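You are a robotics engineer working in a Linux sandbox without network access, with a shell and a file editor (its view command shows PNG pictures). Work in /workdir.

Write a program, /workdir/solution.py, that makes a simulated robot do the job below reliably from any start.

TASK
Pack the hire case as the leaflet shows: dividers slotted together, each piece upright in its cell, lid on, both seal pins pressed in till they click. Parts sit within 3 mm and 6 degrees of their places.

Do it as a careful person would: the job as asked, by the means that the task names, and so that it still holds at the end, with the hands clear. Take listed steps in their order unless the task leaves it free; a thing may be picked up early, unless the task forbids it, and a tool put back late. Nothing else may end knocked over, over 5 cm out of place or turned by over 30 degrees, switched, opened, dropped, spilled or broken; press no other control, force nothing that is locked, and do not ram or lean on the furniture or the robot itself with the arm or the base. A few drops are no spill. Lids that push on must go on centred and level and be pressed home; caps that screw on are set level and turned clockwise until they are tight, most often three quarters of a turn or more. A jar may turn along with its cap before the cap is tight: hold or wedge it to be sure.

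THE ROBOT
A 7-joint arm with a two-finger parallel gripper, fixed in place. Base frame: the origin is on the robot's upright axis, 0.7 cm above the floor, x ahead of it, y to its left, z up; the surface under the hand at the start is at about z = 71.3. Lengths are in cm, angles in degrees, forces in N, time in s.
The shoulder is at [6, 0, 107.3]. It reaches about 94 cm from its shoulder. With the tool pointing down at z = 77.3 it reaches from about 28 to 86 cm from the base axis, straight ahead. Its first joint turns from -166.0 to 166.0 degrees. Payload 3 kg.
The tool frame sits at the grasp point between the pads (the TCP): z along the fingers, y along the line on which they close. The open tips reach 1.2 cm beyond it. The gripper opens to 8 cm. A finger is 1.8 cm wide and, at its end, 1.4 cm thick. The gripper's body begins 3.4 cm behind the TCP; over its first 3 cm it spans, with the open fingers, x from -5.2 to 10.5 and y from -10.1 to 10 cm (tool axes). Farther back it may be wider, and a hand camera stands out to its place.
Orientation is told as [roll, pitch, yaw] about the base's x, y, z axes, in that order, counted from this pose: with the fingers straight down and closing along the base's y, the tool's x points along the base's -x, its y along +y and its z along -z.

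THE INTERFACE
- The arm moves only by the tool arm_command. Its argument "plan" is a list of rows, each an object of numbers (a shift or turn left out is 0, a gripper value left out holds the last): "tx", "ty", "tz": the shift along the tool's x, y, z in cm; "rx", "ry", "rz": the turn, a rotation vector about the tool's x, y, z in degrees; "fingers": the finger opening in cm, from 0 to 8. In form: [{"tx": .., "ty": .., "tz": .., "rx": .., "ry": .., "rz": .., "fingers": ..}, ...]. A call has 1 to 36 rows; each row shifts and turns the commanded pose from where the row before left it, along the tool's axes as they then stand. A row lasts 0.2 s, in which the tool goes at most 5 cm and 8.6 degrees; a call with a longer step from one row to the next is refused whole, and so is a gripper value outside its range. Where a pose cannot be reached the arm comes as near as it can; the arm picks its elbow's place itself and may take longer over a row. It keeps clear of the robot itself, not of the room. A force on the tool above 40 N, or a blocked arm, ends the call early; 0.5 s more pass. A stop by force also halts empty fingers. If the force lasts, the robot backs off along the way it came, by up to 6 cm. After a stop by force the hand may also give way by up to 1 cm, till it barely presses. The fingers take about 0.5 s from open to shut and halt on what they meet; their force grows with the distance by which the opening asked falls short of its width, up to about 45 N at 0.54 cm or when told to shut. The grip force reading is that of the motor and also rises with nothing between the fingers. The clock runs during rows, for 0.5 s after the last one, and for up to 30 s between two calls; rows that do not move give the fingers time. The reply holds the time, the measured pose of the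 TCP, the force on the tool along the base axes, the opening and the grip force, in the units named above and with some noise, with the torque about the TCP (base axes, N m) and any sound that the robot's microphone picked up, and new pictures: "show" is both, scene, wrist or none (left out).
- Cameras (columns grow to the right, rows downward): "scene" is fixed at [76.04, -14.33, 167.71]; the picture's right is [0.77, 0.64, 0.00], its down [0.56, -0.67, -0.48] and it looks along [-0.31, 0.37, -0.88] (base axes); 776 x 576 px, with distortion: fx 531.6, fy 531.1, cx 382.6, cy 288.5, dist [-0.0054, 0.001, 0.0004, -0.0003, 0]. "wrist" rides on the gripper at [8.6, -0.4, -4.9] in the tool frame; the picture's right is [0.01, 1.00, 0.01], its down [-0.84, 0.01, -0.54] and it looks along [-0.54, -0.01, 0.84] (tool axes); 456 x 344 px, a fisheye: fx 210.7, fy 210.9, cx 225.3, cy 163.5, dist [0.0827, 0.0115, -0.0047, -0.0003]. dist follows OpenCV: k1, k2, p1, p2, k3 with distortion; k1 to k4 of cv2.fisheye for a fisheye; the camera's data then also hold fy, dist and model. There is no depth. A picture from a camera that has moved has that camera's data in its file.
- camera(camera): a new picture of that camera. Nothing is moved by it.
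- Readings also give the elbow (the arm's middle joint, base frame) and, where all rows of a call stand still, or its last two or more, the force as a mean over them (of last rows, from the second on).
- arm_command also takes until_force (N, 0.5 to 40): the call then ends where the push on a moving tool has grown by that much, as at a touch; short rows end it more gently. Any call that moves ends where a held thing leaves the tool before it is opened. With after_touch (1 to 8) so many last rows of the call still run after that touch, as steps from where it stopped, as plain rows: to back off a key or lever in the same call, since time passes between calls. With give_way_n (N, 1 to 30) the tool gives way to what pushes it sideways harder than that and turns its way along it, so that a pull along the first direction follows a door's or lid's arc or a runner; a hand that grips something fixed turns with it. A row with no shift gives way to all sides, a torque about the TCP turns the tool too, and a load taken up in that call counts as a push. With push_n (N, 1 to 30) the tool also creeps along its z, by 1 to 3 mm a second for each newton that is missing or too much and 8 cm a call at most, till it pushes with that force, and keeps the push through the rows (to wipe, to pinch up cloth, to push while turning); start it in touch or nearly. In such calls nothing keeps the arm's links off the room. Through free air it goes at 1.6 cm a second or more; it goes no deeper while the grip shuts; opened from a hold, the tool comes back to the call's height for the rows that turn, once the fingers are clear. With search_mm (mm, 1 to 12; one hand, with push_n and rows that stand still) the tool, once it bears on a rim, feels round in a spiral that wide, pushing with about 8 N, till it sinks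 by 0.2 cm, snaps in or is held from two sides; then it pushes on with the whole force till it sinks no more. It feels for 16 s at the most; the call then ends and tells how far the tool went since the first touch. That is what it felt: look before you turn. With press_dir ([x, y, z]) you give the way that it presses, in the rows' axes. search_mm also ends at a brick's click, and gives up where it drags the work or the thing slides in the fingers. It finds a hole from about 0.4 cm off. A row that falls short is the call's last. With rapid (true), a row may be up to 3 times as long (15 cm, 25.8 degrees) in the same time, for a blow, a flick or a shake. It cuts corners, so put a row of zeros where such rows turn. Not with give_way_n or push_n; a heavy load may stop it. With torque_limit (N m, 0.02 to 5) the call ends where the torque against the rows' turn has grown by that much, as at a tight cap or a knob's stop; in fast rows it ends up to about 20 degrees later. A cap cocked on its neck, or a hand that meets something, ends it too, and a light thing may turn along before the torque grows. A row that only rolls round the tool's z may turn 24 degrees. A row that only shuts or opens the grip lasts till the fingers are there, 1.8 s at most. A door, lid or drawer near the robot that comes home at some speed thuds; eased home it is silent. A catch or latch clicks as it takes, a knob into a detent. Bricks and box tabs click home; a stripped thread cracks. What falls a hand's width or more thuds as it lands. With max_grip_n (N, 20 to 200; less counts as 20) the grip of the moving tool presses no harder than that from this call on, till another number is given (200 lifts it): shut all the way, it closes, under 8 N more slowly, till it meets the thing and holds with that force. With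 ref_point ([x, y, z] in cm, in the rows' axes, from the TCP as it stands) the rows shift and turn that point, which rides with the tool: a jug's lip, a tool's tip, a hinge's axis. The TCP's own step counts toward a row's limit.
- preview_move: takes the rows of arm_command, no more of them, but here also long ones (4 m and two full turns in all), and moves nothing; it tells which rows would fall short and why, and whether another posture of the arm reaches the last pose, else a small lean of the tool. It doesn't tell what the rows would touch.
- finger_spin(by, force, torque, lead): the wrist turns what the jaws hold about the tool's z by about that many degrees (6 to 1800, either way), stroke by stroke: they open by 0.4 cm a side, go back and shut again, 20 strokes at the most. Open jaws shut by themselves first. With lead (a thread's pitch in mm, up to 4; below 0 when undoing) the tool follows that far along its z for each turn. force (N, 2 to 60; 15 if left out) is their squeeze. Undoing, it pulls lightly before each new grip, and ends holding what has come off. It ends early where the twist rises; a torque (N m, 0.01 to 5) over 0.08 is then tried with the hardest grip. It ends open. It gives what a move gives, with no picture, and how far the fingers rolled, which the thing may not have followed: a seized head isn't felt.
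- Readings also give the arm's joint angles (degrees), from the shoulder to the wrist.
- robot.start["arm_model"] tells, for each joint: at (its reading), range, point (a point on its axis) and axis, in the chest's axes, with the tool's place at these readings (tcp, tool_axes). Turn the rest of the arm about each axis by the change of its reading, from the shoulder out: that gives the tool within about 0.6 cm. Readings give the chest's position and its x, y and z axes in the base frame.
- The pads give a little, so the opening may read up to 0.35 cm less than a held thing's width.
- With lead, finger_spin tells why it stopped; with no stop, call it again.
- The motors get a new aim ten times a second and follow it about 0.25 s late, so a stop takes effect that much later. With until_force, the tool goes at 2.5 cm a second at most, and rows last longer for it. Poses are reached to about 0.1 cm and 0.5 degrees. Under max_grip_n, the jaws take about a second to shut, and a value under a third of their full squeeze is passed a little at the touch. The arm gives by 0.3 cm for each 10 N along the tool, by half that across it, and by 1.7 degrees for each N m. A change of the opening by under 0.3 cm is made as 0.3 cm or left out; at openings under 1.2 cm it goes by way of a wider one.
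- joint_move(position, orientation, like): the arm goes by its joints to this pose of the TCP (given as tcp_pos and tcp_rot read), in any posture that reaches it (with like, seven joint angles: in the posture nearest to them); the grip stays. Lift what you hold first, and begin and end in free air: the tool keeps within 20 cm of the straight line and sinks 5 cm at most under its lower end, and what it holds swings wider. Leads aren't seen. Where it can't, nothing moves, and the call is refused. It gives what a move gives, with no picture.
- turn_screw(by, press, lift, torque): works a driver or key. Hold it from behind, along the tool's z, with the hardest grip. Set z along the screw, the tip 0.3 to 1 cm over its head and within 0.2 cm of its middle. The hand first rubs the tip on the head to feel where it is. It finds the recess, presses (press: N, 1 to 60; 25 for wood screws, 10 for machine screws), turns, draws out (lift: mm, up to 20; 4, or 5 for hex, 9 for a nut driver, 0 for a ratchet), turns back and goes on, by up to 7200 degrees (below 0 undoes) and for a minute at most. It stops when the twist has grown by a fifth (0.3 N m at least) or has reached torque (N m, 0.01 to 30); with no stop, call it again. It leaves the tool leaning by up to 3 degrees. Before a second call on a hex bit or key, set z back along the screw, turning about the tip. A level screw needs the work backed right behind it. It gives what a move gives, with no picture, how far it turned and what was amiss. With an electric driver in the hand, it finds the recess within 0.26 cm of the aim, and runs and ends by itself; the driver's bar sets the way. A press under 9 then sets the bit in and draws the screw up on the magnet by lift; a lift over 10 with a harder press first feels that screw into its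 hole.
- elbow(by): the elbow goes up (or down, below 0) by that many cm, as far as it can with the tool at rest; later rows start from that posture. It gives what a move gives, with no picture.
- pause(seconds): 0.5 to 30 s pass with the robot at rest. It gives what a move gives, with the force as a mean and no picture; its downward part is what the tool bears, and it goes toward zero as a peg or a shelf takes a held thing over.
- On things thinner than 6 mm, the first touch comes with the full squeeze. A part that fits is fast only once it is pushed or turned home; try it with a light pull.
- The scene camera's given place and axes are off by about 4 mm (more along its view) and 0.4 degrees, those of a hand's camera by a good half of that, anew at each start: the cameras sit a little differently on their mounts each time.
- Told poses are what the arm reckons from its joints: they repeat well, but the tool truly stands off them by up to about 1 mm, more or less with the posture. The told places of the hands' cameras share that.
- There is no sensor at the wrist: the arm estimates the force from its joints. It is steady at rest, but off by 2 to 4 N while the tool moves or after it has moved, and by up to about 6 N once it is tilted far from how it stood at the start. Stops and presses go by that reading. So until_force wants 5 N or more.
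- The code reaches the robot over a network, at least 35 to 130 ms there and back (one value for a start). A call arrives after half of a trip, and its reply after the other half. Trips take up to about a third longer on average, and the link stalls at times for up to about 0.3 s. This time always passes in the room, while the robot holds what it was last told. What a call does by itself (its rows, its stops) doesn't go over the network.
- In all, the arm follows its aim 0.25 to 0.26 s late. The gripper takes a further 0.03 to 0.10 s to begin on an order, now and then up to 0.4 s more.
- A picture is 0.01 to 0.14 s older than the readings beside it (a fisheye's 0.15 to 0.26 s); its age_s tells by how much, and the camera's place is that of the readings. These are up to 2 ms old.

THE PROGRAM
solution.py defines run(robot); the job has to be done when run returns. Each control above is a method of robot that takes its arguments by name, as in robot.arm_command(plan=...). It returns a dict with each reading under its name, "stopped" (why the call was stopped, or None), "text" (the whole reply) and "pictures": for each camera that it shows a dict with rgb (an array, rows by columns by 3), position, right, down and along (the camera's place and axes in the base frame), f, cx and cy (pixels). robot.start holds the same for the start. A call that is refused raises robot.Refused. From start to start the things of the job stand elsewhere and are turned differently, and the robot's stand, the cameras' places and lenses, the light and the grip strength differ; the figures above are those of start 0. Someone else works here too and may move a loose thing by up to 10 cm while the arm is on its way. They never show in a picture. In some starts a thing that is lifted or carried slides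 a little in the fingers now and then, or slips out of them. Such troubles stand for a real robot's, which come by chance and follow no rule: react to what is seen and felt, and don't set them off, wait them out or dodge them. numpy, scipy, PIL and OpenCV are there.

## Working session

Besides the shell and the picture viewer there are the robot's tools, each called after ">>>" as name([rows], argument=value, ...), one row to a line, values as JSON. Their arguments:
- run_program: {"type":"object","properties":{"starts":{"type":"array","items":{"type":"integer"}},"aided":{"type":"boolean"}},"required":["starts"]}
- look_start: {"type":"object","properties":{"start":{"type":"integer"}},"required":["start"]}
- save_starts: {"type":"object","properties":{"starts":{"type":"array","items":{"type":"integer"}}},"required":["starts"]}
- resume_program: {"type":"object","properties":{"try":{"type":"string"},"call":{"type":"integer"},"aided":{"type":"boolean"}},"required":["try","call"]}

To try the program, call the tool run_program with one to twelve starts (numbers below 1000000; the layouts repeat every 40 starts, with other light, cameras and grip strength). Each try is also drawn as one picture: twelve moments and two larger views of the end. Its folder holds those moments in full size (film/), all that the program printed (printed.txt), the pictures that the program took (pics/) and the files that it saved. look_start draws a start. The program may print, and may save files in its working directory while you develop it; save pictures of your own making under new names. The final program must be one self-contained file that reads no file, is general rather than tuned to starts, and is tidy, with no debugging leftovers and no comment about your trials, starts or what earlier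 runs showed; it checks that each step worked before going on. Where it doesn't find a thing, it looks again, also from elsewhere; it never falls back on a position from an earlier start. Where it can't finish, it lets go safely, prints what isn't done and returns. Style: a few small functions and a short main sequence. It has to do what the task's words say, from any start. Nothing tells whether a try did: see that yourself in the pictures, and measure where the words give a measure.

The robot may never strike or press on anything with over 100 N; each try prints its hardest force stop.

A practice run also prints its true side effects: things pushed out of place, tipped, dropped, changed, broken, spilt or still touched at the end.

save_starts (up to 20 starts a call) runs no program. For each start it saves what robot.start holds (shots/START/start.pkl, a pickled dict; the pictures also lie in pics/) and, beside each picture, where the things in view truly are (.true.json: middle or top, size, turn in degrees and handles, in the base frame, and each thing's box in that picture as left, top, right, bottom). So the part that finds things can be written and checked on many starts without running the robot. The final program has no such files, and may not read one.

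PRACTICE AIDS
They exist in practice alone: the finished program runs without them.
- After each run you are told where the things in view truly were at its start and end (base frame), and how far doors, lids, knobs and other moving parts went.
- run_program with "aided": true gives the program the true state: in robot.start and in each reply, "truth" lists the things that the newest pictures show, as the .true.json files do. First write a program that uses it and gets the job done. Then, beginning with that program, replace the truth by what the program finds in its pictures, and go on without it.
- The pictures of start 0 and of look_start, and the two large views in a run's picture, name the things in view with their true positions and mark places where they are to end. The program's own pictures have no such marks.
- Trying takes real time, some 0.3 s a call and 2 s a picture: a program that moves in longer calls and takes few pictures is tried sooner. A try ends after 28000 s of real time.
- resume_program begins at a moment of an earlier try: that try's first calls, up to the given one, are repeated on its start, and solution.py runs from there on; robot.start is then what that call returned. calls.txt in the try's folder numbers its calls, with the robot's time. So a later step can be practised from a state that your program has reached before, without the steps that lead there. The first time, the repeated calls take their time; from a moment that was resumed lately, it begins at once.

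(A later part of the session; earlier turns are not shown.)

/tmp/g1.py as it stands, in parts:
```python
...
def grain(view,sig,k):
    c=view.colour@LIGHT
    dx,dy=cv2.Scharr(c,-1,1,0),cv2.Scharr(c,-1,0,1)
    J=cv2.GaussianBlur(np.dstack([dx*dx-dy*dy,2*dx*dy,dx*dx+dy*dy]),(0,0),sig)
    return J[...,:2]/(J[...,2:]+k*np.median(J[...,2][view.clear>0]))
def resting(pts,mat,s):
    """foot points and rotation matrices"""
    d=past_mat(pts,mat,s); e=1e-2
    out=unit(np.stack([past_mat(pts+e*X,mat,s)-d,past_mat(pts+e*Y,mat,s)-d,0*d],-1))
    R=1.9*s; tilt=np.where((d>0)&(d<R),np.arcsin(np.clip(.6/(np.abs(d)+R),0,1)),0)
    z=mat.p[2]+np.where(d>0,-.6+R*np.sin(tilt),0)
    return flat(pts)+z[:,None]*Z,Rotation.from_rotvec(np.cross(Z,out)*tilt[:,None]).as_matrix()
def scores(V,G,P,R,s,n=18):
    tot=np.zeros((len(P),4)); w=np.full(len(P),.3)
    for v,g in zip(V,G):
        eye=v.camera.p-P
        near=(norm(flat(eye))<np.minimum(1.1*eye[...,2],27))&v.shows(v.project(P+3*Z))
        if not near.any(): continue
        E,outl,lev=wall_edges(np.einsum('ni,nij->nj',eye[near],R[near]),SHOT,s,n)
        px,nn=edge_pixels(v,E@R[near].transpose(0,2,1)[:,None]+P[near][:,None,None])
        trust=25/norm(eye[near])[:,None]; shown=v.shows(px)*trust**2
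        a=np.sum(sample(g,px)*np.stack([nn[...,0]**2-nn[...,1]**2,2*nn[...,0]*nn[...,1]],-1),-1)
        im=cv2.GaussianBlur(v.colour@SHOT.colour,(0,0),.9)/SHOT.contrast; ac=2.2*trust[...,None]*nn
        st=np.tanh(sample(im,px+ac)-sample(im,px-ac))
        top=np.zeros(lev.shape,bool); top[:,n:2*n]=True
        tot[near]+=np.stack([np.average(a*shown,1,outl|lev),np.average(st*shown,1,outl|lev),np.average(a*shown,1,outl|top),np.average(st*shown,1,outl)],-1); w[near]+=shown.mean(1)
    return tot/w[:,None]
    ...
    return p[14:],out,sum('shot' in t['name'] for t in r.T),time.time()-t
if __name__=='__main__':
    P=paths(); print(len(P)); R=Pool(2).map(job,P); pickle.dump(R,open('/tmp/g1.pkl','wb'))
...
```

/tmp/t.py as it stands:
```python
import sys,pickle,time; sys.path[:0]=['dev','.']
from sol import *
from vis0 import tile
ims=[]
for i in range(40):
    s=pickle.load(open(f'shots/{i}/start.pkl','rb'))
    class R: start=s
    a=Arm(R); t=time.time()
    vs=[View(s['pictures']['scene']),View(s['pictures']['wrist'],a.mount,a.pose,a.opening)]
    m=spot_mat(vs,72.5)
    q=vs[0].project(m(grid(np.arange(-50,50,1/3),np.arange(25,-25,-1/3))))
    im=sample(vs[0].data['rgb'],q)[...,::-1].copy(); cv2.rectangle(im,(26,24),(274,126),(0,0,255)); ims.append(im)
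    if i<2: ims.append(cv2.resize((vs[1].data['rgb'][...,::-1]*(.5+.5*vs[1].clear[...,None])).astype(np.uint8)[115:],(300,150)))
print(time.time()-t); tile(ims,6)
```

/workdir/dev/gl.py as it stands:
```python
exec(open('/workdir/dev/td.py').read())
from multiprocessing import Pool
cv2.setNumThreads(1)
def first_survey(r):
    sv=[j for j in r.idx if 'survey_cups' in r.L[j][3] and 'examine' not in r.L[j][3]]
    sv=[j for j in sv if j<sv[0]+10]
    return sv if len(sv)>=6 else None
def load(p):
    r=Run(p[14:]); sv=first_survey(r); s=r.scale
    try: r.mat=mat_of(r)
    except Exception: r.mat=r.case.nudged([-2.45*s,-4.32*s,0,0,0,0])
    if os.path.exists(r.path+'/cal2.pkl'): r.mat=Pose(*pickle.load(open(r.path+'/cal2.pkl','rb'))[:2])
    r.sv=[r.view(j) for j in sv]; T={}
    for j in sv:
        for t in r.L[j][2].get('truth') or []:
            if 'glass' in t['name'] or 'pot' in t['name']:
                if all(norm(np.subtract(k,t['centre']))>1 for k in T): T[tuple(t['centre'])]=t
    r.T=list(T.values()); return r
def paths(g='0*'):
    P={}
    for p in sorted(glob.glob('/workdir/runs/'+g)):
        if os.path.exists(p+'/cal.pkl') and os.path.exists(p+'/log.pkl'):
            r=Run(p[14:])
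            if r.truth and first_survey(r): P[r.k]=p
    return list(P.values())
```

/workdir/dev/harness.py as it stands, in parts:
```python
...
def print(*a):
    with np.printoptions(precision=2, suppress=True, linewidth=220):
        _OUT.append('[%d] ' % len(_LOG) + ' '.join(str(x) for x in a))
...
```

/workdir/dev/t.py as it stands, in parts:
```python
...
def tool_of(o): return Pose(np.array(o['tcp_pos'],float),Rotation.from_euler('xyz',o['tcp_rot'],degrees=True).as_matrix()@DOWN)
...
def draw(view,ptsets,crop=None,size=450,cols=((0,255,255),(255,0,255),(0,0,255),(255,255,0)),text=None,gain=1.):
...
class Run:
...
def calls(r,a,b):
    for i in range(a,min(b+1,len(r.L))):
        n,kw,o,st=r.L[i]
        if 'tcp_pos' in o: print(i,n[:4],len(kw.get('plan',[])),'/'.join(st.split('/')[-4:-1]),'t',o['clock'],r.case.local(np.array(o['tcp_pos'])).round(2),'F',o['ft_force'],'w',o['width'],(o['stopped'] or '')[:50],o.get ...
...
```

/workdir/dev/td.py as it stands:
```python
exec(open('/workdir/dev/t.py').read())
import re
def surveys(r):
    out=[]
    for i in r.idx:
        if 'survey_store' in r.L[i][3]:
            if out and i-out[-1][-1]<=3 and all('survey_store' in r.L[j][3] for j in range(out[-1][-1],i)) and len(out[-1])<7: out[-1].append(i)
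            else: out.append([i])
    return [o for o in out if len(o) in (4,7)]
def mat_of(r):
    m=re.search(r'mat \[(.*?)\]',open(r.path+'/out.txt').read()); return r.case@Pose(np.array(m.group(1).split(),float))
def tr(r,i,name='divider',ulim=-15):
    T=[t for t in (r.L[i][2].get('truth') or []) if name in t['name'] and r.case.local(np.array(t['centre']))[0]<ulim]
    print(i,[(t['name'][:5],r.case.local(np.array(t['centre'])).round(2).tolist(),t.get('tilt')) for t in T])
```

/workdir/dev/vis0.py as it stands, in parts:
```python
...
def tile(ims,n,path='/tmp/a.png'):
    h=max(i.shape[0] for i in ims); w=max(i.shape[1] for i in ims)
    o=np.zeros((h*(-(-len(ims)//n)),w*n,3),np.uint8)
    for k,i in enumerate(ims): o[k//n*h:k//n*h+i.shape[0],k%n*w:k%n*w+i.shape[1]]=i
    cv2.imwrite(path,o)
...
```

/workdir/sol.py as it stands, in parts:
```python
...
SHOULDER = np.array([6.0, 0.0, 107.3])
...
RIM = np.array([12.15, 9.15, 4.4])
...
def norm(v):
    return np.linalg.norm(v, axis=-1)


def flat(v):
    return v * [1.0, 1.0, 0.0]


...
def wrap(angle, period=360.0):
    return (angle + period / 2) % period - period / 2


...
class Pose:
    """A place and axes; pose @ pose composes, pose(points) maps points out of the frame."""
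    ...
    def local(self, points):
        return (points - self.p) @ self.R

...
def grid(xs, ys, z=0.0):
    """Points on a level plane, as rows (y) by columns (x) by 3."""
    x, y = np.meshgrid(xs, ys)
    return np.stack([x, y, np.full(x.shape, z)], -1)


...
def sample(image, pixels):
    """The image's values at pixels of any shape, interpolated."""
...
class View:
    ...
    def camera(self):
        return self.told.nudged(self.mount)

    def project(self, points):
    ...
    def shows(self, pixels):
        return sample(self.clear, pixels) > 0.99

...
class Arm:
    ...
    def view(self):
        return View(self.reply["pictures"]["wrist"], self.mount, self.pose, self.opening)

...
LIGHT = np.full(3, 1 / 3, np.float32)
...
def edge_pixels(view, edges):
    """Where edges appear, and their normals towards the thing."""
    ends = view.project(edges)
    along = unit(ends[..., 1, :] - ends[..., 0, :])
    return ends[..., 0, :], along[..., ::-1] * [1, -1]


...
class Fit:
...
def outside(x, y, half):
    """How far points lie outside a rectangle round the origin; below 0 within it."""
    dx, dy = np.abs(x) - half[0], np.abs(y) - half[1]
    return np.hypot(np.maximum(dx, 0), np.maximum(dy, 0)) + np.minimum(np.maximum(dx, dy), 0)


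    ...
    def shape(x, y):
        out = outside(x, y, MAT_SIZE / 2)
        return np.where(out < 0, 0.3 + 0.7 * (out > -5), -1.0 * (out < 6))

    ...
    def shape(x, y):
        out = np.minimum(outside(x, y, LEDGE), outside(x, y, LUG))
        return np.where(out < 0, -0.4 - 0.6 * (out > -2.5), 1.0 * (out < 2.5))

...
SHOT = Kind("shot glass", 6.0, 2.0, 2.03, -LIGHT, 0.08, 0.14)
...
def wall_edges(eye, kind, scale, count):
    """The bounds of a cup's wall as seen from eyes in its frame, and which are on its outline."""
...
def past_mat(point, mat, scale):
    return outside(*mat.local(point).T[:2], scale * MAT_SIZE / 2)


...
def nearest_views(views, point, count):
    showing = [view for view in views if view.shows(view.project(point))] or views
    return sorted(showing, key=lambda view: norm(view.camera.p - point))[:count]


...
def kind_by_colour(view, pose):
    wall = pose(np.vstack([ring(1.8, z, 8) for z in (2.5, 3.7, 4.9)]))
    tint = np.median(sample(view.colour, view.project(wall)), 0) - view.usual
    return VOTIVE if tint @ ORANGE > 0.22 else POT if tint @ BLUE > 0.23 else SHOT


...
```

```bash
cd /workdir && cat > /tmp/g2.py <<'E'
src=open('/tmp/g1.py').read(); exec(src[:src.index('def job')])
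def grain2(view,sig,k,hp,sub):
    c=view.colour@LIGHT
    if hp: c=c-cv2.GaussianBlur(c,(0,0),hp)
    dx,dy=cv2.Scharr(c,-1,1,0),cv2.Scharr(c,-1,0,1)
    J=np.dstack([dx*dx-dy*dy,2*dx*dy,dx*dx+dy*dy])
    if sig: J=cv2.GaussianBlur(J,(0,0),sig)
    g=J[...,:2]/(J[...,2:]+k*np.median(J[...,2][view.clear>0]))
    if sub: g=g-sub*cv2.GaussianBlur(g,(0,0),4)
    return g
VAR=[(1,2,0,0,1),(.6,2,0,0,1),(.6,1,0,0,1),(.6,2,2,0,1),(.6,2,0,1,1),(.6,2,0,0,3),(1,1,0,0,3),(1,1,2,0,3),(1,1,2,0,6),(1,.5,1.2,0,3)]
def job(p):
    r=load(p); s=r.scale; V=r.sv; G=[grain(v,1.0,2) for v in V]; n=30
    GG=[[grain2(v,*q[:4]) for q in VAR] for v in V]; IM=[cv2.GaussianBlur(v.colour@SHOT.colour,(0,0),.9)/SHOT.contrast for v in V]
    spots=r.case(grid(np.arange(-40 if len(V)>6 else -24,54,.4),np.arange(-29,26,.4),0)); sh=spots.shape[:2]; pts=spots.reshape(-1,3)
    S=scores(V,G,*resting(pts,r.mat,s),s,12); m=(S[:,0]+.5*S[:,1]).reshape(sh)
    pk=np.flatnonzero((m==ndimage.maximum_filter(m,7))); pk=pk[np.argsort(-m.ravel()[pk])][:60]; out=[]
    for i in pk:
        mid=pts[i]+3*Z; tt=min(r.T,key=lambda t:norm(flat(t['centre']-mid))); d=norm(flat(tt['centre']-mid))
        lab='T' if d<1.3 and 'shot' in tt['name'] else 'N' if d<3.8 else 'F'
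        if lab=='N' or outside(*r.case.local(mid)[:2],s*RIM)<1 or (lab=='F' and kind_by_colour(nearest_views(V,mid,1)[0],Pose(pts[i])) is not SHOT): continue
        q=pts[i]+grid(*[np.arange(-.39,.41,.13)]*2).reshape(-1,3); P,R=resting(q,r.mat,s)
        tot=np.zeros((len(P),len(VAR)+1,3)); w=np.full(len(P),.3)
        for v,gs,im in zip(V,GG,IM):
            eye=v.camera.p-P
            if not (norm(flat(eye[24]))<min(1.1*eye[24,2],27) and v.shows(v.project(P[24]+3*Z))): continue
            E,outl,lev=wall_edges(np.einsum('ni,nij->nj',eye,R),SHOT,s,n)
            px,nn=edge_pixels(v,E@R.transpose(0,2,1)[:,None]+P[:,None,None]); trust=25/norm(eye)[:,None]; shown=v.shows(px)*trust**2
            d2=np.stack([nn[...,0]**2-nn[...,1]**2,2*nn[...,0]*nn[...,1]],-1); A=[]
            for g,q in zip(gs,VAR):
                gv=sample(g,px); a=np.sum(gv*d2,-1)
                if q[4]>1: mag=norm(gv)+1e-6; a=mag*(np.exp(q[4]*(a/mag-1))-{3:.243,6:.167}[q[4]])
                A.append(a)
            ac=2.2*trust[...,None]*nn; A.append(np.tanh(sample(im,px+ac)-sample(im,px-ac)))
            top=np.zeros(lev.shape,bool); top[:,n:2*n]=True
            tot+=np.array([[np.average(a*shown,1,wt) for wt in (outl|lev,outl|top,outl)] for a in A]).transpose(2,0,1); w+=shown.mean(1)
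        out.append((lab,tuple(tt['centre']),np.float32(tot/w[:,None,None]),r.case.local(mid)[:2]))
    return p[14:],out
if __name__=='__main__':
    R=Pool(2).map(job,paths()); pickle.dump(R,open('/tmp/g2.pkl','wb'))
E
timeout 570 python3 /tmp/g2.py; cat > /tmp/g3.py <<'E'
import pickle,numpy as np
np.set_printoptions(precision=2,suppress=True,linewidth=200)
R=pickle.load(open('/tmp/g2.pkl','rb'))
VAR=[(1,2,0,0,1),(.6,2,0,0,1),(.6,1,0,0,1),(.6,2,2,0,1),(.6,2,0,1,1),(.6,2,0,0,3),(1,1,0,0,3),(1,1,2,0,3),(1,1,2,0,6),(1,.5,1.2,0,3)]
for k,q in enumerate(VAR):
  for m in (0,1):
    o=[]
    for c in (0,.15,.3):
        T=[];F=[]
        for n,out in R:
            b={}
            for lab,key,S,at in out:
                v=(S[:,k,m]+c*S[:,-1,m]).max()
                if lab=='T': b[key]=max(b.get(key,0),v)
                else: F.append(v)
            T+=b.values()
        T=np.sort(T);F=np.sort(F)[::-1]
        o.append('T %.2f %.2f F %.2f %.2f r %.2f'%(T[0],T[5],F[0],F[5],T[:8].mean()/F[:8].mean()))
    print(q,m,len(T),' | '.join(o))
E
python3 /tmp/g3.py
```

```text
(1, 2, 0, 0, 1) 0 240 T 0.27 0.30 F 0.33 0.30 r 0.97 | T 0.32 0.34 F 0.33 0.31 r 1.05 | T 0.34 0.38 F 0.36 0.34 r 1.08
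(1, 2, 0, 0, 1) 1 240 T 0.29 0.34 F 0.37 0.33 r 0.95 | T 0.34 0.38 F 0.40 0.36 r 1.00 | T 0.38 0.43 F 0.44 0.42 r 0.99
(0.6, 2, 0, 0, 1) 0 240 T 0.26 0.32 F 0.34 0.29 r 1.03 | T 0.31 0.36 F 0.32 0.30 r 1.14 | T 0.35 0.40 F 0.34 0.32 r 1.18
(0.6, 2, 0, 0, 1) 1 240 T 0.26 0.36 F 0.38 0.33 r 1.00 | T 0.31 0.40 F 0.40 0.36 r 1.05 | T 0.36 0.46 F 0.45 0.40 r 1.03
(0.6, 1, 0, 0, 1) 0 240 T 0.30 0.33 F 0.35 0.30 r 1.02 | T 0.33 0.38 F 0.34 0.31 r 1.13 | T 0.37 0.41 F 0.37 0.34 r 1.16
(0.6, 1, 0, 0, 1) 1 240 T 0.30 0.38 F 0.40 0.35 r 1.01 | T 0.35 0.43 F 0.42 0.37 r 1.06 | T 0.40 0.47 F 0.46 0.43 r 1.04
(0.6, 2, 2, 0, 1) 0 240 T 0.25 0.29 F 0.33 0.32 r 0.84 | T 0.29 0.33 F 0.37 0.35 r 0.90 | T 0.32 0.37 F 0.40 0.38 r 0.93
(0.6, 2, 2, 0, 1) 1 240 T 0.27 0.29 F 0.37 0.33 r 0.85 | T 0.31 0.36 F 0.39 0.36 r 0.92 | T 0.33 0.41 F 0.46 0.40 r 0.94
(0.6, 2, 0, 1, 1) 0 240 T 0.13 0.17 F 0.19 0.15 r 0.99 | T 0.17 0.22 F 0.19 0.17 r 1.16 | T 0.21 0.26 F 0.22 0.20 r 1.17
(0.6, 2, 0, 1, 1) 1 240 T 0.11 0.17 F 0.19 0.18 r 0.89 | T 0.16 0.23 F 0.24 0.20 r 1.02 | T 0.21 0.28 F 0.29 0.25 r 1.01
(0.6, 2, 0, 0, 3) 0 240 T 0.16 0.19 F 0.18 0.16 r 1.11 | T 0.18 0.23 F 0.19 0.17 r 1.24 | T 0.21 0.27 F 0.22 0.21 r 1.25
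(0.6, 2, 0, 0, 3) 1 240 T 0.17 0.21 F 0.24 0.19 r 1.06 | T 0.23 0.26 F 0.26 0.22 r 1.11 | T 0.27 0.32 F 0.29 0.27 r 1.06
(1, 1, 0, 0, 3) 0 240 T 0.17 0.19 F 0.18 0.17 r 1.07 | T 0.19 0.23 F 0.21 0.19 r 1.18 | T 0.22 0.28 F 0.24 0.22 r 1.18
(1, 1, 0, 0, 3) 1 240 T 0.20 0.23 F 0.24 0.19 r 1.08 | T 0.25 0.27 F 0.26 0.23 r 1.11 | T 0.28 0.33 F 0.31 0.28 r 1.07
(1, 1, 2, 0, 3) 0 240 T 0.15 0.18 F 0.18 0.17 r 1.01 | T 0.20 0.22 F 0.21 0.19 r 1.08 | T 0.23 0.27 F 0.24 0.22 r 1.10
(1, 1, 2, 0, 3) 1 240 T 0.17 0.19 F 0.21 0.18 r 1.03 | T 0.22 0.25 F 0.24 0.22 r 1.08 | T 0.25 0.31 F 0.30 0.26 r 1.06
(1, 1, 2, 0, 6) 0 240 T 0.15 0.17 F 0.16 0.15 r 1.09 | T 0.20 0.21 F 0.19 0.18 r 1.17 | T 0.23 0.26 F 0.22 0.21 r 1.18
(1, 1, 2, 0, 6) 1 240 T 0.17 0.19 F 0.19 0.16 r 1.09 | T 0.22 0.25 F 0.23 0.20 r 1.15 | T 0.24 0.30 F 0.28 0.24 r 1.11
(1, 0.5, 1.2, 0, 3) 0 240 T 0.15 0.17 F 0.17 0.16 r 1.01 | T 0.21 0.22 F 0.20 0.19 r 1.10 | T 0.24 0.26 F 0.24 0.22 r 1.12
(1, 0.5, 1.2, 0, 3) 1 240 T 0.16 0.20 F 0.20 0.18 r 1.01 | T 0.23 0.24 F 0.24 0.22 r 1.09 | T 0.25 0.32 F 0.30 0.25 r 1.08
```

```bash
cd /workdir
sed -n '/^\[3[2-9]/p;/^\[4/p' runs/036_start72/out.txt | cut -c1-260; grep cups runs/036_start72/out.txt | head -2; python3 - <<'E'
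exec(open('/workdir/dev/td.py').read())
r=Run('036_start72'); last=None
for i,l in enumerate(r.L):
    for t in l[2].get('truth') or []:
        if 'shot' in t['name'] and t['centre'][0]>80 and (last is None or norm(np.subtract(t['centre'],last))>.15): last=t['centre']; print(i,l[3][-60:],t['centre'],r.case.local(np.array(last)).round(1),t['tilt'],norm(flat(last-SHOULDER)).round(1))
calls(r,355,361)
E
sed -n '/def fit_fallen\|def fit_stray\|def search/,/^$/p' src/d_parts.py | head -40; grep -n "^def " src/d_parts.py
```

```text
[32] case [50.36 51.75 72.63] 1.0170957625298565 0.96280276816609 [ 0.23  0.08  0.23 -0.09 -0.06  0.03] mat [-2.85 -4.42  0.  ] leaflet [-7.82 17.41 -0.57]
[39] store [-29.16   2.76  -0.17] [(23.4, -30.9, -11.9, 0.0), (23.4, -30.9, -9.3, 0.0), (17.4, -29.5, -14.2, 0.0), (17.4, -30.9, -19.8, 0.0), (17.4, -32.6, -17.0, 0.0)] 5
[42] divider 23.4 grasp [-1.55  0.    3.32] 0.75 relook [-0.01 -0.01  0.  ] 0.95
[324]   down [-0.08 -0.04  0.01] [ 0.2   0.04 -0.08] 4.6
[327]   seen [ 0.25 -0.1 ] 0.86
[335]   down [0.01 0.04 0.01] [ 0.  -0.   0.2] 4.68
[338]   seen [-0.05 -0.08] 0.88
[340] shot glass [41.89  9.9  -0.22] 10 grasp [ 87. 144. -14. -29.] 2.6 relook [ 0.07 -0.13] 0.2
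[340] TROUBLE the shot glass has moved
[342]   seen [-0.41 -0.53] 0.37
[349] cups [('sa', 35.3, 7.5, 0, 0.85), ('sa', 35.7, -2.7, 0, 0.8), ('sa', 30.1, -22.4, 11, 0.74), ('sa', 41.2, -2.1, 14, 0.7), ('sh', 41.7, 9.7, 12, 0.42)]
[352] pin [-11.26 -21.52   0.5 ] -102 89 0.97
[355] pin [ 17.39 -24.71   0.42] -20 90 0.95
[357] shot glass [41.68  9.71 -0.27] 12 grasp [ 87. 172.   5. -32.] 2.6 relook [ 0.09 -0.05] 0.45
[360] TROUBLE the fingers missed
[364]   seen [0.41 0.44] 0.43
[371] cups [('sa', 35.3, 7.6, 0, 0.85), ('sa', 35.7, -2.6, 0, 0.77), ('sa', 30.1, -22.4, 11, 0.76), ('sa', 41.2, -2.0, 13, 0.72), ('sh', 51.6, 9.8, 0, 0.46)]
[374] pin [-11.29 -21.45   0.44] -102 91 0.96
[377] pin [ 17.38 -24.67   0.42] -20 90 0.97
[379] sauce pot [41.18 -2.04 -0.32] 13 grasp [ 76. -46.  11.   7.] 2.6 relook [-0.02 -0.05] 0.82
[383]   drawn in [-1.35  2.86  0.6 ]
[387]   aside [ 21.4  -15.23   0.  ] [27. 55. 78. 19. -0.  0.]
[392]   down [ 0.04 -0.03 -0.15] [ 0.03 -0.15 -0.27] 4.25
[398]   examined sauce pot [ 21.4  -15.23] 0 0.72 [(0, 44, 0.94), (89, 120, 0.23)]
[398] TROUBLE the hand has no room
[400]   seen [0.43 0.46] 0.47
[407] cups [('sa', 35.3, 7.6, 0, 0.85), ('sa', 21.4, -15.2, 0, 0.84), ('sa', 35.7, -2.7, 0, 0.83), ('sa', 30.1, -22.4, 11, 0.75), ('sh', 51.7, 9.8, 0, 0.5)]
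[410] pin [-11.24 -21.5    0.49] -102 90 0.95
[413] pin [ 17.4  -24.69   0.42] -20 90 0.95
[413] TROUBLE the hand has no room
[415]   seen [-0.14  0.43] 0.47
[422] cups [('sa', 35.3, 7.6, 0, 0.85), ('sa', 35.7, -2.7, 0, 0.85), ('sa', 21.4, -15.2, 0, 0.81), ('sa', 30.2, -22.4, 11, 0.76), ('sh', 51.6, 9.7, 0, 0.49)]
[425] pin [-11.29 -21.45   0.46] -102 90 0.98
[428] pin [ 17.39 -24.69   0.42] -20 90 0.96
[428] TROUBLE the hand has no room
[430]   seen [-0.09  0.46] 0.39
[430] Stopped because the hand has no room. Not done: pieces, lid, seal pins.
[22] cups [('vo', 25.6, -14.3, 0, 0.74), ('vo', 24.2, 0.6, 0, 0.73), ('vo', 21.9, 6.1, 0, 0.71), ('vo', 41.2, -16.6, 13, 0.71), ('sa', 35.5, 7.1, 0, 0.81), ('sa', 35.9, -3.1, 0, 0.78), ('sa', 30.2, -22.8, 12, 0.69), ('sa', 41.3, -2.5, 14, 0.69), ('sh', 6.3, -15.7, 0, 0.52), ('sh', 42.6, -9.7, 8, 0.45), ('sh', 41.9, 9.3, 12, 0.42), ('sh', 9.3, -22.5, 12, 0.58)]
[187] cups [('vo', 25.5, -13.9, 0, 0.76), ('vo', 24.1, 1.0, 0, 0.74), ('vo', 41.1, -16.1, 13, 0.72), ('vo', 21.7, 6.5, 0, 0.71), ('sa', 35.3, 7.6, 0, 0.79), ('sa', 35.7, -2.7, 0, 0.76), ('sa', 30.2, -22.3, 11, 0.74), ('sa', 41.2, -2.0, 14, 0.7), ('sh', 6.2, -15.4, 0, 0.53), ('sh', 42.4, -9.3, 8, 0.46), ('sh', 9.2, -22.2, 9, 0.42), ('sh', 41.9, 10.0, 10, 0.54)]
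0  [87.7, 29.2, 75.4] [42.6  9.4  2.8] 10 86.8
357 _cup/take_cup/pick_cup/take/reach/lower/feel/follow/_command [94.2, 22.7, 75.1] [51.8  9.2  2.5] 0 91.1
356 arm_ 19 pick_cup/look_from/follow t 886.1 [43.19  9.56 12.98] F [0.1, 0.9, -0.6] w 7.29   P
357 arm_ 12 lower/feel/follow t 889.1 [43.23  9.58  7.32] F [-0.7, 3.6, -0.3] w 7.29   
358 arm_ 7 lower/feel/follow t 891.0 [43.21  9.54  5.29] F [-1.4, 3.1, -1.5] w 7.29   
359 arm_ 12 take/close_on/grip t 894.0 [43.2   9.53  5.29] F [-1.4, 3.1, -1.3] w 1.76   
360 arm_ 4 let_go/release/grip t 895.8 [43.2   9.53  5.28] F [-1.4, 3.1, -1.3] w 7.25   
361 arm_ 5 release/shift/follow t 897.4 [43.23  9.57  8.27] F [-0.4, 1.6, 0.9] w 7.25   
def fit_fallen(views, middle, known, scale):
    """The divider, in any attitude, that covers the most unexplained board and the least else, and lies low."""
    browns = [cv2.blur(unexplained(view, known, scale), (3, 3)) for view in views]
    down = -scale * DIVIDER_HEIGHT / 2 * Z

    def search(length):
        random, spread = np.random.default_rng(0), np.array([2, 1.5, 1.5, 60, 2, 3])
        steps = spread * random.normal(size=(3000, 6))
        for share in np.geomspace(0.4, 0.02, 20):
            best = steps[np.argsort(-cover(steps, length))[:20]]
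            steps = np.vstack([best, np.repeat(best, 12, 0) + share * spread * random.normal(size=(240, 6))])
        return cover(best, length)[0], length, Pose(*attitudes(best[0]))

20:def divider_model(length, scale):
27:def divider_solid(length, scale):
31:def face_points(length, scale, count=89):
37:def brownness(view):
44:def shows_board(views, divider, scale):
51:def streaks(view, points):
59:def best_line(points, area):
68:def find_dividers(views, area, xs, ys, scale, rests):
89:def unexplained(view, dividers, scale):
98:def spot_fallen(views, area, known, scale):
111:def slot_contrast(views, pose, length, scale):
119:def fit_fallen(views, middle, known, scale):
149:def handle_solid():
153:def lid_model(scale):
163:def edginess(views, points):
171:def find_lid(views, area, scale):
182:def pin_solids(scale):
189:def pin_model(scale):
193:def head_model(scale):
197:def red_spots(views, points):
207:def fit_pin(views, head, mat, scale):
```

```bash
cd /workdir; cat src/g_dividers.py
```

```text
# ---------------------------------------------------------------- step 2: the dividers

DIVIDER_PLACES = [(LONG, 0, 3, 0), (LONG, 0, -3, 0), (SHORT, 0, 0, 90), (SHORT, -6, 0, 90), (SHORT, 6, 0, 90)]
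PINCH_FROM_END, SCOOP_FROM_END = 2.25, 0.9
PARKING = np.array([0, -5.5, LID[2]])       # where a divider is stood on the lid


def across(pose, divider):
    return abs(pose.local(divider.pose.p)[1])


def survey_lid(bench):
    """Finds the lid. Returns views of it and the dividers that stand on it."""
    scale, area = bench.scale, bench.store.nudged([0, 18, 0, 0, 0, 90])
    bench.lid = find_lid([bench.look_along(area @ Pose(x * X), 28) for x in (0, -11)], area, scale).pose
    views = [bench.look_along(bench.lid @ Pose(y * Y), 26, period=180) for y in (7, -7)]
    for view in views:
        view.blot(view.clear, bench.lid(scale * handle_solid()))
    top = bench.lid @ Pose(scale * LID[2] * Z)
    return views, list(find_dividers(views, top, (-15, 15), (-10, 10), scale, (0,)))


def survey_store(bench):
    """Finds the lid and the loose dividers. One that is hidden by a fallen one is kept while its board shows."""
    scale, store = bench.scale, bench.store
    lid_views, fresh = survey_lid(bench)
    views = [bench.look_along(store.nudged([0, y, 0, 0, 0, 90]), 23) for y in (3, -5, -12)]
    kept = [d for d in bench.dividers if not d.fallen and shows_board(views, d, scale)]
    fresh += find_dividers(views, store, (-26, 20), (-17, 17), scale, (0, CLIP_HEIGHT))
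    bench.dividers = fresh + [old for old in kept if all(across(old.pose, new) > 1.3 for new in fresh)]
    for _ in range(3):
        spot = spot_fallen(lid_views + views, store, bench.dividers, scale)
        if not spot:
            break
        close = [bench.look_along(spot.nudged([x, 0, 0, 0, 0, yaw]), distance, slant)
                 for x, yaw, distance, slant in ((0, 90, 19, 4), (-6, 0, 21, 35), (6, 180, 21, 35))]
        others = [d for d in bench.dividers if d.fallen or across(spot, d) > 2.5 or any(across(d.pose, old) < 0.4 for old in kept)]
        fallen = fit_fallen(lid_views + views + close, spot, others, scale)
        print("  fallen", fallen.length, bench.case.local(fallen.pose.p), round(lean(fallen.pose)), shows_board(close, fallen, scale))  #D
        if not shows_board(close, replace(fallen, length=0.8 * fallen.length), scale):
            break
        bench.dividers = others + [fallen]
    if not any(divider.fallen for divider in bench.dividers):
        bench.dividers = fresh
    print("store", bench.case.local(bench.lid.p), [(d.length, *bench.case.local(d.pose.p).round(1).tolist()) for d in bench.dividers], len(fresh))  #D


def shove_cost(bench, frame, x, limit):
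    """What it takes to push a divider so far that it can be grasped at x; best away from the case."""
    beyond = abs(x) - limit
    return (beyond > 0.01) * (DETOUR + beyond / 2 + 2 * (x * frame.R[:, 0] @ bench.mat.R[:, 0] > 0))


def pinches(bench, divider):
    """Grasps of the top edge: best near the middle, worst where the fingers can't follow it into the case."""
    scale, end = bench.scale, bench.scale * divider.length / 2
    for x in np.r_[0, np.arange(end - PINCH_FROM_END + 4.2, 0.5, -0.3)]:
        inside = min(x, end - PINCH_FROM_END)
        at_slot = abs(wrap(inside - end, scale * CELL) - scale * WALL) < 1.5
        hindered = at_slot and divider.length == SHORT
        height = scale * DIVIDER_HEIGHT + TIP - (1.2 if hindered else 1.8)
        for side, yaw, slack in product((1, -1), (0, 180), (1.3, 0.7, 0.45)):
            cost = inside / 8 + 2 * hindered + at_slot + 0.3 / slack + 2 * shove_cost(bench, divider.pose, side * x, inside)
            yield Grasp(divider.pose, Pose(np.array([side * x, 0, height]), hand(yaw, 3)), WALL, slack, cost, divider)


def scoops(bench, divider):
    """Grasps from above that take in both long edges of a fallen divider, in a level frame on its lower one."""
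    height, limit = bench.scale * DIVIDER_HEIGHT, bench.scale * divider.length / 2 - SCOOP_FROM_END
    pose = divider.pose.nudged([0, 0, height, 180, 0, 0]) if lean(divider.pose) > 90 else divider.pose
    pose = pose.nudged([0, 0, 0, 0, 0, 180 * (pose.R[2, 1] > 0)])
    rise, span = height * pose.R[2, 2], -height * pose.R[2, 1]
    frame = pose.nudged([0, 0, 0, heading([rise, span]), 0, 0])
    others = frame.local(bench.obstacles(but=divider))
    taken_in = others[(np.abs(others[:, 1] - span / 2) < span / 2 + 0.7) & (others[:, 2] > 0.4), 0]
    for x, side, yaw, slack in product(np.arange(limit + 12, 0, -0.3), (1, -1), (0, 180), (1.4, 0.7)):
        low, high = (frame.local(bench.ground(frame([side * x, y, 0]), 1.1))[2] for y in (-1.3, span + 1.3))
        grip = Pose(np.array([side * x, span / 2, max(low, 0) + TIP + 0.3]), hand(yaw))
        cost = 8 + min(x, limit) / 5 + 0.5 / slack + shove_cost(bench, frame, side * x, limit)
        if np.all(np.abs(taken_in - side * x) > FINGER_WIDTH / 2 + 0.3) and high - max(low, 0) < 0.2:
            yield Grasp(frame, grip, span + WALL * rise / height, slack, cost, divider)


def shove_divider(bench, grasp, distance):
    """Pushes a divider along its length towards a grasp, so that its end stands out from its neighbours."""
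    arm, divider, scale = bench.arm, grasp.thing, bench.scale
    pose = divider.pose.nudged([0, 0, 0, 0, 0, 180 * (divider.pose.local(grasp.pose.p)[0] < 0)])
    x, way, pushes = distance - scale * divider.length / 2 - FINGER_THICKNESS, towards(pose.yaw), []
    for share, y, yaw in product(np.arange(0.2, 1, 0.15), (0, 0.5, -0.5), (90, 270)):
        spot = pose([x, 0, share * DIVIDER_HEIGHT])
        grip = Pose(y * Y + max(0.6, bench.ground(spot)[2] - spot[2] + TIP + 0.3) * Z, hand(yaw))
        pushes.append(Grasp(Pose(spot, turn(pose.yaw * Z)), grip, 0, 0, abs(share - 0.5 - pose.R[2, 2] / 4) + abs(y)))
    push = bench.choose(pushes, 0.3, -0.2, but=divider)
    start = push.pose.shifted(-(distance + 1.4) * way)
    bench.go(bench.above(start, 10), fingers=0)
    if bench.lower(start):
        bench.dividers.remove(divider)
        bench.skim(push.grip.p[2] - 0.6)
        arm.feel(arm.aim.shifted((distance + 1.4) * way), 8, 0.3)
        print("  shoved", round(distance, 1), pose.local(arm.pose.p) - x * X, arm.reply["ft_force"])  #D
        arm.shift(-0.8 * way, 0.3)
    arm.shift(5 * Z)


def lid_moves(bench, dividers):
    """Grasps of the lid, where it leaves no room for a finger beside one of the dividers."""
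    if any(0 < outside(*bench.lid.local(d.pose.p)[:2], bench.scale * LID) < 2.2 for d in dividers if not d.fallen):
        yield from (replace(grasp, cost=grasp.cost + 1.5 * DETOUR) for grasp in lid_grasps(bench.lid, bench.scale))


def slide_lid(bench, grasp):
    """Slides the lid a finger's thickness away from the dividers."""
    bench.go(bench.above(grasp.pose, 11), fingers=grasp.opening)
    bench.take(grasp)
    bench.arm.feel(bench.arm.aim.shifted(FINGER_THICKNESS * bench.mat.R[:, 1] + 0.15 * Z), 8, 0.3)
    bench.release(grasp.slack)


def rest_on_lid(bench, place):
    """Gives the divider in the hand a place on the lid, with either end of the lid as the x axis."""
    frames = [bench.lid.nudged([0, 0, 0, 0, 0, yaw]) @ place for yaw in (0, 180)]
    bench.held = bench.choose([replace(bench.held, frame=frame, slack=1.4) for frame in frames], 0.1, -1)


def tip_off_handle(bench, side):
    """Nudges the lower edge of a divider that lies on the lid's handle off it, and pushes that edge in until it stands."""
    arm, scale = bench.arm, bench.scale
    astride = min((bench.lid @ Pose((scale * LID[2] + TIP + 0.5) * Z, hand(yaw)) for yaw in (0, 180)), key=strain)
    opening, nudge = scale * DIVIDER_HEIGHT + 0.2, 1.15
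    bench.go(astride.shifted(5 * Z), fingers=6.5)
    bench.reach(astride)
    arm.sink(1.0)
    arm.shift(0.75 * Z)
    arm.grip(*np.linspace(6, opening, 5))
    arm.shift(nudge * side, 0.15)
    arm.shift((scale * HANDLE[1] + WALL + 0.1 - opening / 2 - nudge) * side + 0.6 * Z, 0.1)
    arm.shift(0.8 * side, 0.1)
    arm.shift(5 * Z)


def scoop(bench, grasp):
    """Closes the fingers towards the lower edge of a fallen divider, which rights it if it is steep."""
    arm, way = bench.arm, -grasp.frame.R[:, 1]
    bench.go(bench.above(grasp.pose, 12), fingers=grasp.opening)
    bench.reach(grasp.pose)
    bench.skim(0.8 * (grasp.width - 2.7))
    at_rest = arm.force
    for opening in np.r_[np.arange(grasp.width, 0.8, -0.5), 0.5]:
        arm.grip(opening)
        print("    scoop", opening, arm.opening, arm.force - at_rest)  #D
        if norm(arm.force - at_rest) > 7:
            arm.grip(opening + 0.6, opening + 1.2)
            raise Trouble("a divider is caught")
        if arm.opening > opening + 0.2:
            break
        arm.shift(0.25 * way * (opening > 0.8))


def raise_divider(bench, grasp):
    """Takes a fallen divider to the lid: upright, or by its edges to lean it against the handle."""
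    arm, divider, scale = bench.arm, grasp.thing, bench.scale
    scoop(bench, grasp)
    by_edges, up = arm.opening > 1, divider.pose.R[:, 2] @ grasp.frame.R
    width = arm.opening + 0.3 if by_edges else WALL
    arm.close_on(width)
    frame = Pose(divider.pose(scale * DIVIDER_HEIGHT / 2 * Z), grasp.frame.R) if by_edges else grasp.frame
    bench.held = replace(grasp, frame=frame, grip=Pose(frame.local(arm.pose.p) * [1, 0, 1], grasp.grip.R), width=width)
    if not bench.holding():
        raise Trouble("the fingers missed")
    bench.dividers.remove(divider)
    if by_edges:
        rest_on_lid(bench, Pose(scale * (HANDLE[2] + WALL) * Z))
    else:
        rest_on_lid(bench, Pose(scale * PARKING, turn(-25 * (up[2] < 0) * X)))       # upside down, it is to fall flat
    bench.lift()
    side = -np.sign(up[1]) * bench.held.frame.R[:, 1]
    bench.let_go()
    if by_edges:
        tip_off_handle(bench, side)


def pinch_divider(bench, grasp):
    """Picks up a standing divider after a close look."""
    divider = grasp.thing
    targets = [grasp.frame([0, 0, DIVIDER_HEIGHT]) - aside * facing_away(grasp.frame).R[:, 1] for aside in (7, 2)]
    views = [bench.look_at(target, 19, polar(grasp.pose)[3], 0) for target in targets]
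    fit = refine(views, grasp.frame, divider_model(divider.length, bench.scale), (0.15, 0.2, 0, 0, 0, 1), (3, 2))
    print("divider", divider.length, "grasp", grasp.grip.p, grasp.opening, "relook", grasp.frame.local(fit.pose.p), round(fit.support, 2))  #D
    divider.pose = fit.pose
    if fit.support < 0.55 or norm(fit.pose.p - grasp.frame.p) > 0.3:
        raise Trouble("the divider has moved")
    grasp.frame = fit.pose
    bench.go(grasp.pose.shifted(5.5 * Z), fingers=grasp.opening)
    bench.take(grasp)
    bench.dividers.remove(divider)
    with suppress(NoRoom):
        rest_on_lid(bench, Pose(bench.scale * PARKING))
    bench.lift()


def take_divider(bench, length):
    """Gets a divider of this length into the hand, first making room or righting one where that is needed."""
    if not bench.cups:
        survey_table(bench)
    for _ in range(10):
        survey_store(bench)
        dividers = [divider for divider in bench.dividers if divider.length == length or divider.fallen]
        if not dividers:
            raise Trouble("no such divider is to be seen")
        grasp = bench.choose(chain(lid_moves(bench, dividers), *((scoops if d.fallen else pinches)(bench, d) for d in dividers)), 0.6)
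        if not (divider := grasp.thing):
            slide_lid(bench, grasp)
            continue
        beyond = abs(grasp.grip.p[0]) - bench.scale * divider.length / 2 + (SCOOP_FROM_END if divider.fallen else PINCH_FROM_END)
        if divider.fallen or beyond > 0.01: print("  plan", divider.fallen, grasp.grip.p, round(grasp.width, 2), grasp.slack, round(beyond, 1))  #D
        if beyond > 0.01:
            shove_divider(bench, grasp, min(beyond + 1.2, 4.2))
        elif divider.fallen:
            raise_divider(bench, grasp)
        else:
            return pinch_divider(bench, grasp)
    raise Trouble("no divider can be made to stand ready")


def way_in(place, length, scale):
    """A divider's poses on its way past the rim: one corner dips in, moves up to the wall, and the other follows."""
    corner, rim = scale * length / 2, scale * (RIM[2] - FLOOR)
    steps = ((-0.3, 0.8, 4), (-0.3, -0.5, 4), (0.15, -0.5, 2.5), (0.25, -0.5, 0), (0.05, -0.9, 0))
    return [place.nudged([corner + x, 0, rim + z, 0, tilt, 0]) @ Pose(-corner * X) for x, z, tilt in steps]


def insert_divider(bench, length, x, y, yaw):
    """Lowers the divider in the hand into the case. Returns whether it came to rest with its slots engaged."""
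    arm, grip = bench.arm, bench.held.grip
    yaw = min((yaw, yaw + 180), key=lambda angle: strain(bench.at(x, y, FLOOR, angle) @ grip))
    bench.track_case([bench.look_from(Pose(bench.case([0, 0, 17]), bench.at(x, y, 0, yaw).R @ grip.R))])
    place = bench.at(x, y, FLOOR, yaw)
    first, *others = [pose @ grip for pose in way_in(place, length, bench.scale)]
    bench.go(first.shifted(3 * Z))
    bench.lower(first)
    lag = (arm.aim.p - first.p) @ place.R[:, 1] * place.R[:, 1]
    for pose in others:
        arm.feel(pose.shifted(lag), 6, 0.25)
        if arm.reply["stopped"]: print("  caught", place.local(bench.load().p))  #D
    for along in (0.1, -0.2, 0.3, -0.4, 0.2):
        arm.sink(RIM[2])
        print("  down", place.local(bench.load().p), turn_vector(place.R.T @ bench.load().R), arm.opening)  #D
        if place.local(bench.load().p)[2] < 1.5:
            return True
        arm.shift(0.5 * Z + along * place.R[:, 0], 0.25)
    return False


def bring_divider(bench, length, x, y, yaw):
    take_divider(bench, length)
    if not any(insert_divider(bench, length, x, y, yaw) for _ in range(2)):
        raise Trouble("the divider doesn't go in")
    bench.release()


def divider_is_in(bench, length, x, y, yaw):
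    """Looks at a divider's place from above and from the side, and presses it down where it stands proud."""
    model = divider_model(length, bench.scale)
    for _ in range(4):
        top = bench.at(x, y, FLOOR + DIVIDER_HEIGHT, yaw)
        views = [bench.look_along(top.nudged([0, 0, 0, 0, 0, 90]), 19, slant, 180) for slant in (3, 32)]
        bench.track_case(views)
        place = bench.at(x, y, FLOOR, yaw)
        guesses = [place.nudged([0, 0, z, 0, tilt * z, 0]) for z in (0, 0.5, 1, 1.6) for tilt in (0, 5, -5)][2:]
        fit = best_fit(views, guesses, model, (0.2, 0.2, 0.5, 0, 3, 1), (5, 3, 2))
        print("  seen", place.local(fit.pose.p), turn_vector(place.R.T @ fit.pose.R), round(fit.support, 2))  #D
        if fit.support < 0.6:
            return False
        proud, along = max((place.local(fit.pose(along * X))[2], along) for along in (CELL, -CELL))
        if proud < 0.2:
            return True
        bench.press(top.nudged([along * (lean(fit.pose) > 1.5), 0, 0, 0, 0, 0]), proud, 15)
    raise Trouble("the divider doesn't go home")


def pack_dividers(bench):
    for place in DIVIDER_PLACES:
        persist(bench, bring_divider, divider_is_in, *place)
```

```bash
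cd /workdir && grep -v "cups\|\] pin" runs/036_start73/out.txt | sed -n '5,48p' | cut -c1-230
```

```text
[33] case [38.47 43.84 73.35] 0.9599184705360508 0.8820882088208821 [ 0.32  0.05  0.2  -0.64 -0.11 -0.13] mat [-2.69 -4.22  0.  ] leaflet [-4.62 22.69 -0.43]
[40] store [-36.03   7.5   -0.27] [(23.4, -29.2, -11.3, 0.0), (23.4, -29.3, -7.8, 0.0), (17.4, -29.2, -13.8, 0.0), (17.4, -29.2, -16.3, 0.0), (17.4, -29.1, -19.8, 0.0)] 5
[43] divider 23.4 grasp [-1.78  0.    3.1 ] 1.6 relook [ 0.04 -0.03  0.  ] 0.91
[50]   track [-0.12  0.02  0.  ] -0.03 0.99
[58]   down [0.08 0.12 2.27] [0.2  0.4  0.06] 0.29
[60]   down [0.17 0.03 2.28] [0.2  0.3  0.16] 0.29
[62]   down [-0.03  0.04  2.3 ] [0.2  0.3  0.06] 0.29
[64]   down [0.27 0.06 2.27] [0.2  0.2  0.16] 0.29
[66]   down [-0.15  0.05  2.31] [0.2  0.3  0.16] 0.29
[68]   track [0.37 0.06 0.  ] -0.39 0.97
[76]   down [ 0.15 -0.01  2.24] [-0.3   0.   -0.18] 0.29
[78]   down [ 0.22 -0.04  2.25] [-0.2   0.   -0.07] 0.29
[80]   down [-0.02  0.01  2.24] [-0.2   0.1  -0.07] 0.29
[82]   down [ 0.33 -0.01  2.21] [-0.3   0.   -0.08] 0.29
[84]   down [-0.05 -0.02  2.25] [-0.2   0.1  -0.07] 0.29
[85] TROUBLE the divider doesn't go in
[89]   down [-0.06 -0.09  0.21] [-0.01 -0.22 -0.2 ] 0.29
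[94]   track [ 0.14 -0.    0.  ] -0.01 0.86
[94]   seen [-0.21  0.13  0.82] [ 0.   -2.87 -0.  ] 0.12
[113]   stray score 0.84
[116]   fallen 23.4 [-37.53   2.45   3.79] 93 True
[116] store [-36.41   7.11  -0.29] [(23.4, -29.4, -11.6, 0.0), (17.4, -29.4, -14.1, 0.0), (17.4, -29.4, -16.6, 0.0), (17.4, -29.3, -20.1, 0.0), (23.4, -37.5, 2.4, 3.8)] 4
[119] divider 23.4 grasp [-1.78  0.    3.1 ] 0.75 relook [ 0.04 -0.04  0.  ] 0.93
[134]   down [ 0.1  -0.01  0.02] [ 0.1  -0.2  -0.14] 0.29
[138]   seen [-0.06 -0.   -0.06] [-0.    0.04 -0.05] 0.95
[145]   stray score 0.84
[148]   fallen 23.4 [-37.54   2.45   3.81] 93 True
[148] store [-36.43   7.08  -0.29] [(17.4, -29.5, -14.1, 0.0), (17.4, -29.5, -16.6, 0.0), (17.4, -29.3, -20.1, 0.0), (23.4, -37.5, 2.4, 3.8)] 3
[149]   plan True [3.73 1.85 1.5 ] 3.71 1.4 -6.6
[155]     scoop 3.70575678999373 3.71 [-0.2 -0.2 -0.2]
[157]     scoop 3.20575678999373 3.31 [-0.2  0.4 -0.6]
[159]     scoop 2.70575678999373 2.74 [-2.8  1.3  2.9]
[161]     scoop 2.20575678999373 2.27 [-4.3 -0.3  4.2]
[163]     scoop 1.70575678999373 1.73 [-4.3 -0.3  3.6]
[165]     scoop 1.20575678999373 1.26 [-2.7  0.4  3. ]
[167]     scoop 0.5 0.58 [-2.1 -0.4  4. ]
[169] TROUBLE the fingers missed
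[174]   seen [-0.08  0.13  0.79] [-0.   -1.08  0.01] 0.18
[184]   examined shot glass [ 31.05 -22.29] 8 0.35 [(8, -94, 0.45), (92, -37, 0.2), (172, 86, 0.26)]
[198]   stray score 0.84
[201]   fallen 23.4 [-38.05   4.21   3.71] 91 True
[201] store [-36.14   8.9   -0.25] [(17.4, -29.4, -14.2, 0.0), (17.4, -29.4, -16.6, 0.0), (17.4, -29.3, -20.1, 0.0), (23.4, -38.0, 4.2, 3.7)] 3
[202]   plan True [4.03 1.85 1.5 ] 3.7 1.4 -6.3
[208]     scoop 3.6973223332917873 3.67 [-0.1 -0.1  0.4]
```

```bash
cd /workdir && cat > /tmp/c.py <<'E'
exec(open('/workdir/dev/td.py').read())
r=Run('036_start73'); calls(r,44,60); calls(r,86,92)
for i in list(range(44,60))+[65,67,75,83,87,88,89,90,91]:
    for t in r.L[i][2].get('truth') or []:
        if 'long' in t['name'] and norm(np.array(t['centre'])-r.L[i][2]['tcp_pos'])<9 and (i>47 or r.case.local(np.array(t['centre']))[1]>-9.5): print(i,r.case.local(np.array(t['centre'])).round(2),round(wrap(t['yaw']-r.case.yaw,180),1),t['tilt'],tool_of(r.L[i][2]).local(np.array(t['centre'])).round(2))
print([i for i in r.idx if 40<i<120])
tile([draw(r.view(i),[],size=600,text=i) for i in (49,67,113)],3)
E
python3 /tmp/c.py
```

```text
44 arm_ 8 lower/feel/follow t 156.1 [-30.99  -7.88   5.08] F [0.3, 0.7, 0.2] w 1.58   
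45 arm_ 7 lower/feel/follow t 158.1 [-31.07  -7.77   3.05] F [-0.5, -2.7, 0.4] w 1.58   
46 arm_ 7 take/close_on/grip t 160.2 [-31.06  -7.78   3.06] F [-1.2, -0.4, -1.6] w 0.29   
48 arm_ 7 lift/feel/follow t 162.3 [-31.12  -7.71   6.11] F [-1.2, -0.7, -1.1] w 0.29   
49 arm_ 15 insert_divider/look_from/follow t 165.8 [ 0.01 -0.   16.9 ] F [0.6, -0.3, -1.0] w 0.29   P
50 arm_ 4 insert_divider/go/follow t 167.2 [-2.01  2.92 11.91] F [-1.2, 1.7, -0.7] w 0.29   
51 arm_ 3 lower/feel/follow t 168.3 [-1.99  2.9  10.92] F [-1.2, -0.1, -0.2] w 0.29   
52 arm_ 7 lower/feel/follow t 170.3 [-2.01  2.91  8.95] F [0.0, -1.2, -0.2] w 0.29   
53 arm_ 6 insert_divider/feel/follow t 172.0 [-1.98  2.95  7.59] F [0.5, 2.3, 0.3] w 0.29   
54 arm_ 2 insert_divider/feel/follow t 173.0 [-1.74  2.96  7.29] F [-1.7, 3.8, 2.9] w 0.29   
55 arm_ 3 insert_divider/feel/follow t 174.2 [-1.66  2.95  6.92] F [-1.2, -0.4, 3.6] w 0.29   
56 arm_ 2 insert_divider/feel/follow t 175.1 [-1.66  3.    6.49] F [1.0, -3.6, 4.3] w 0.29   
57 arm_ 23 sink/feel/follow t 176.9 [-1.82  3.    5.73] F [0.4, -1.0, -0.3] w 0.29 stopped in row 6: the force on the tool changed by  
58 arm_ 3 insert_divider/shift/follow t 178.0 [-1.72  2.91  6.13] F [-0.6, 0.1, -0.3] w 0.29   
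59 arm_ 23 sink/feel/follow t 179.6 [-1.74  2.91  5.73] F [0.7, -0.5, 0.2] w 0.29 stopped in row 5: the force on the tool changed by  
60 arm_ 3 insert_divider/shift/follow t 180.8 [-1.92  2.92  6.24] F [-0.6, -1.0, 0.8] w 0.29   
86 arm_ 5 lower/feel/follow t 219.3 [-38.63   2.78   9.68] F [-0.6, 0.5, -1.5] w 0.29   
87 arm_ 7 lower/feel/follow t 221.2 [-38.84   2.69   7.94] F [-1.8, 1.2, 2.8] w 0.29   
88 arm_ 14 sink/feel/follow t 224.2 [-38.8    2.63   6.66] F [-0.3, -1.3, 1.0] w 0.29 stopped in row 12: the force on the tool changed b  
89 arm_ 4 let_go/release/grip t 225.9 [-38.73   2.71   6.63] F [0.1, 0.5, -2.3] w 1.66   
90 arm_ 5 release/shift/follow t 227.5 [-38.71   2.73   9.61] F [0.1, 0.5, -0.7] w 1.66   
91 arm_ 3 let_go/go/follow t 228.6 [-38.65   2.75  14.99] F [0.4, -0.1, -3.2] w 1.66   
92 arm_ 18 look_at/look_from/follow t 233.2 [-0.29  8.24 14.51] F [-1.0, 0.7, -1.8] w 7.99   P
44 [-29.19  -7.78   1.85] 1.3 0 [ 1.64 -0.08  3.32]
45 [-29.19  -7.78   1.85] 1.3 0 [1.82 0.04 1.29]
46 [-29.19  -7.78   1.85] 1.3 0 [1.81 0.03 1.3 ]Traceback (most recent call last):
  File "/tmp/c.py", line 5, in <module>
    if 'long' in t['name'] and norm(np.array(t['centre'])-r.L[i][2]['tcp_pos'])<9 and (i>47 or r.case.local(np.array(t['centre']))[1]>-9.5): print(i,r.case.local(np.array(t['centre'])).round(2),round(wrap(t['yaw']-r.case.yaw,180),1),t['tilt'],tool_of(r.L[i][2]).local(np.array(t['centre'])).round(2))
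                                                          ~~~~~~~~~^^^^^^^^^^^
KeyError: 'tcp_pos'
```

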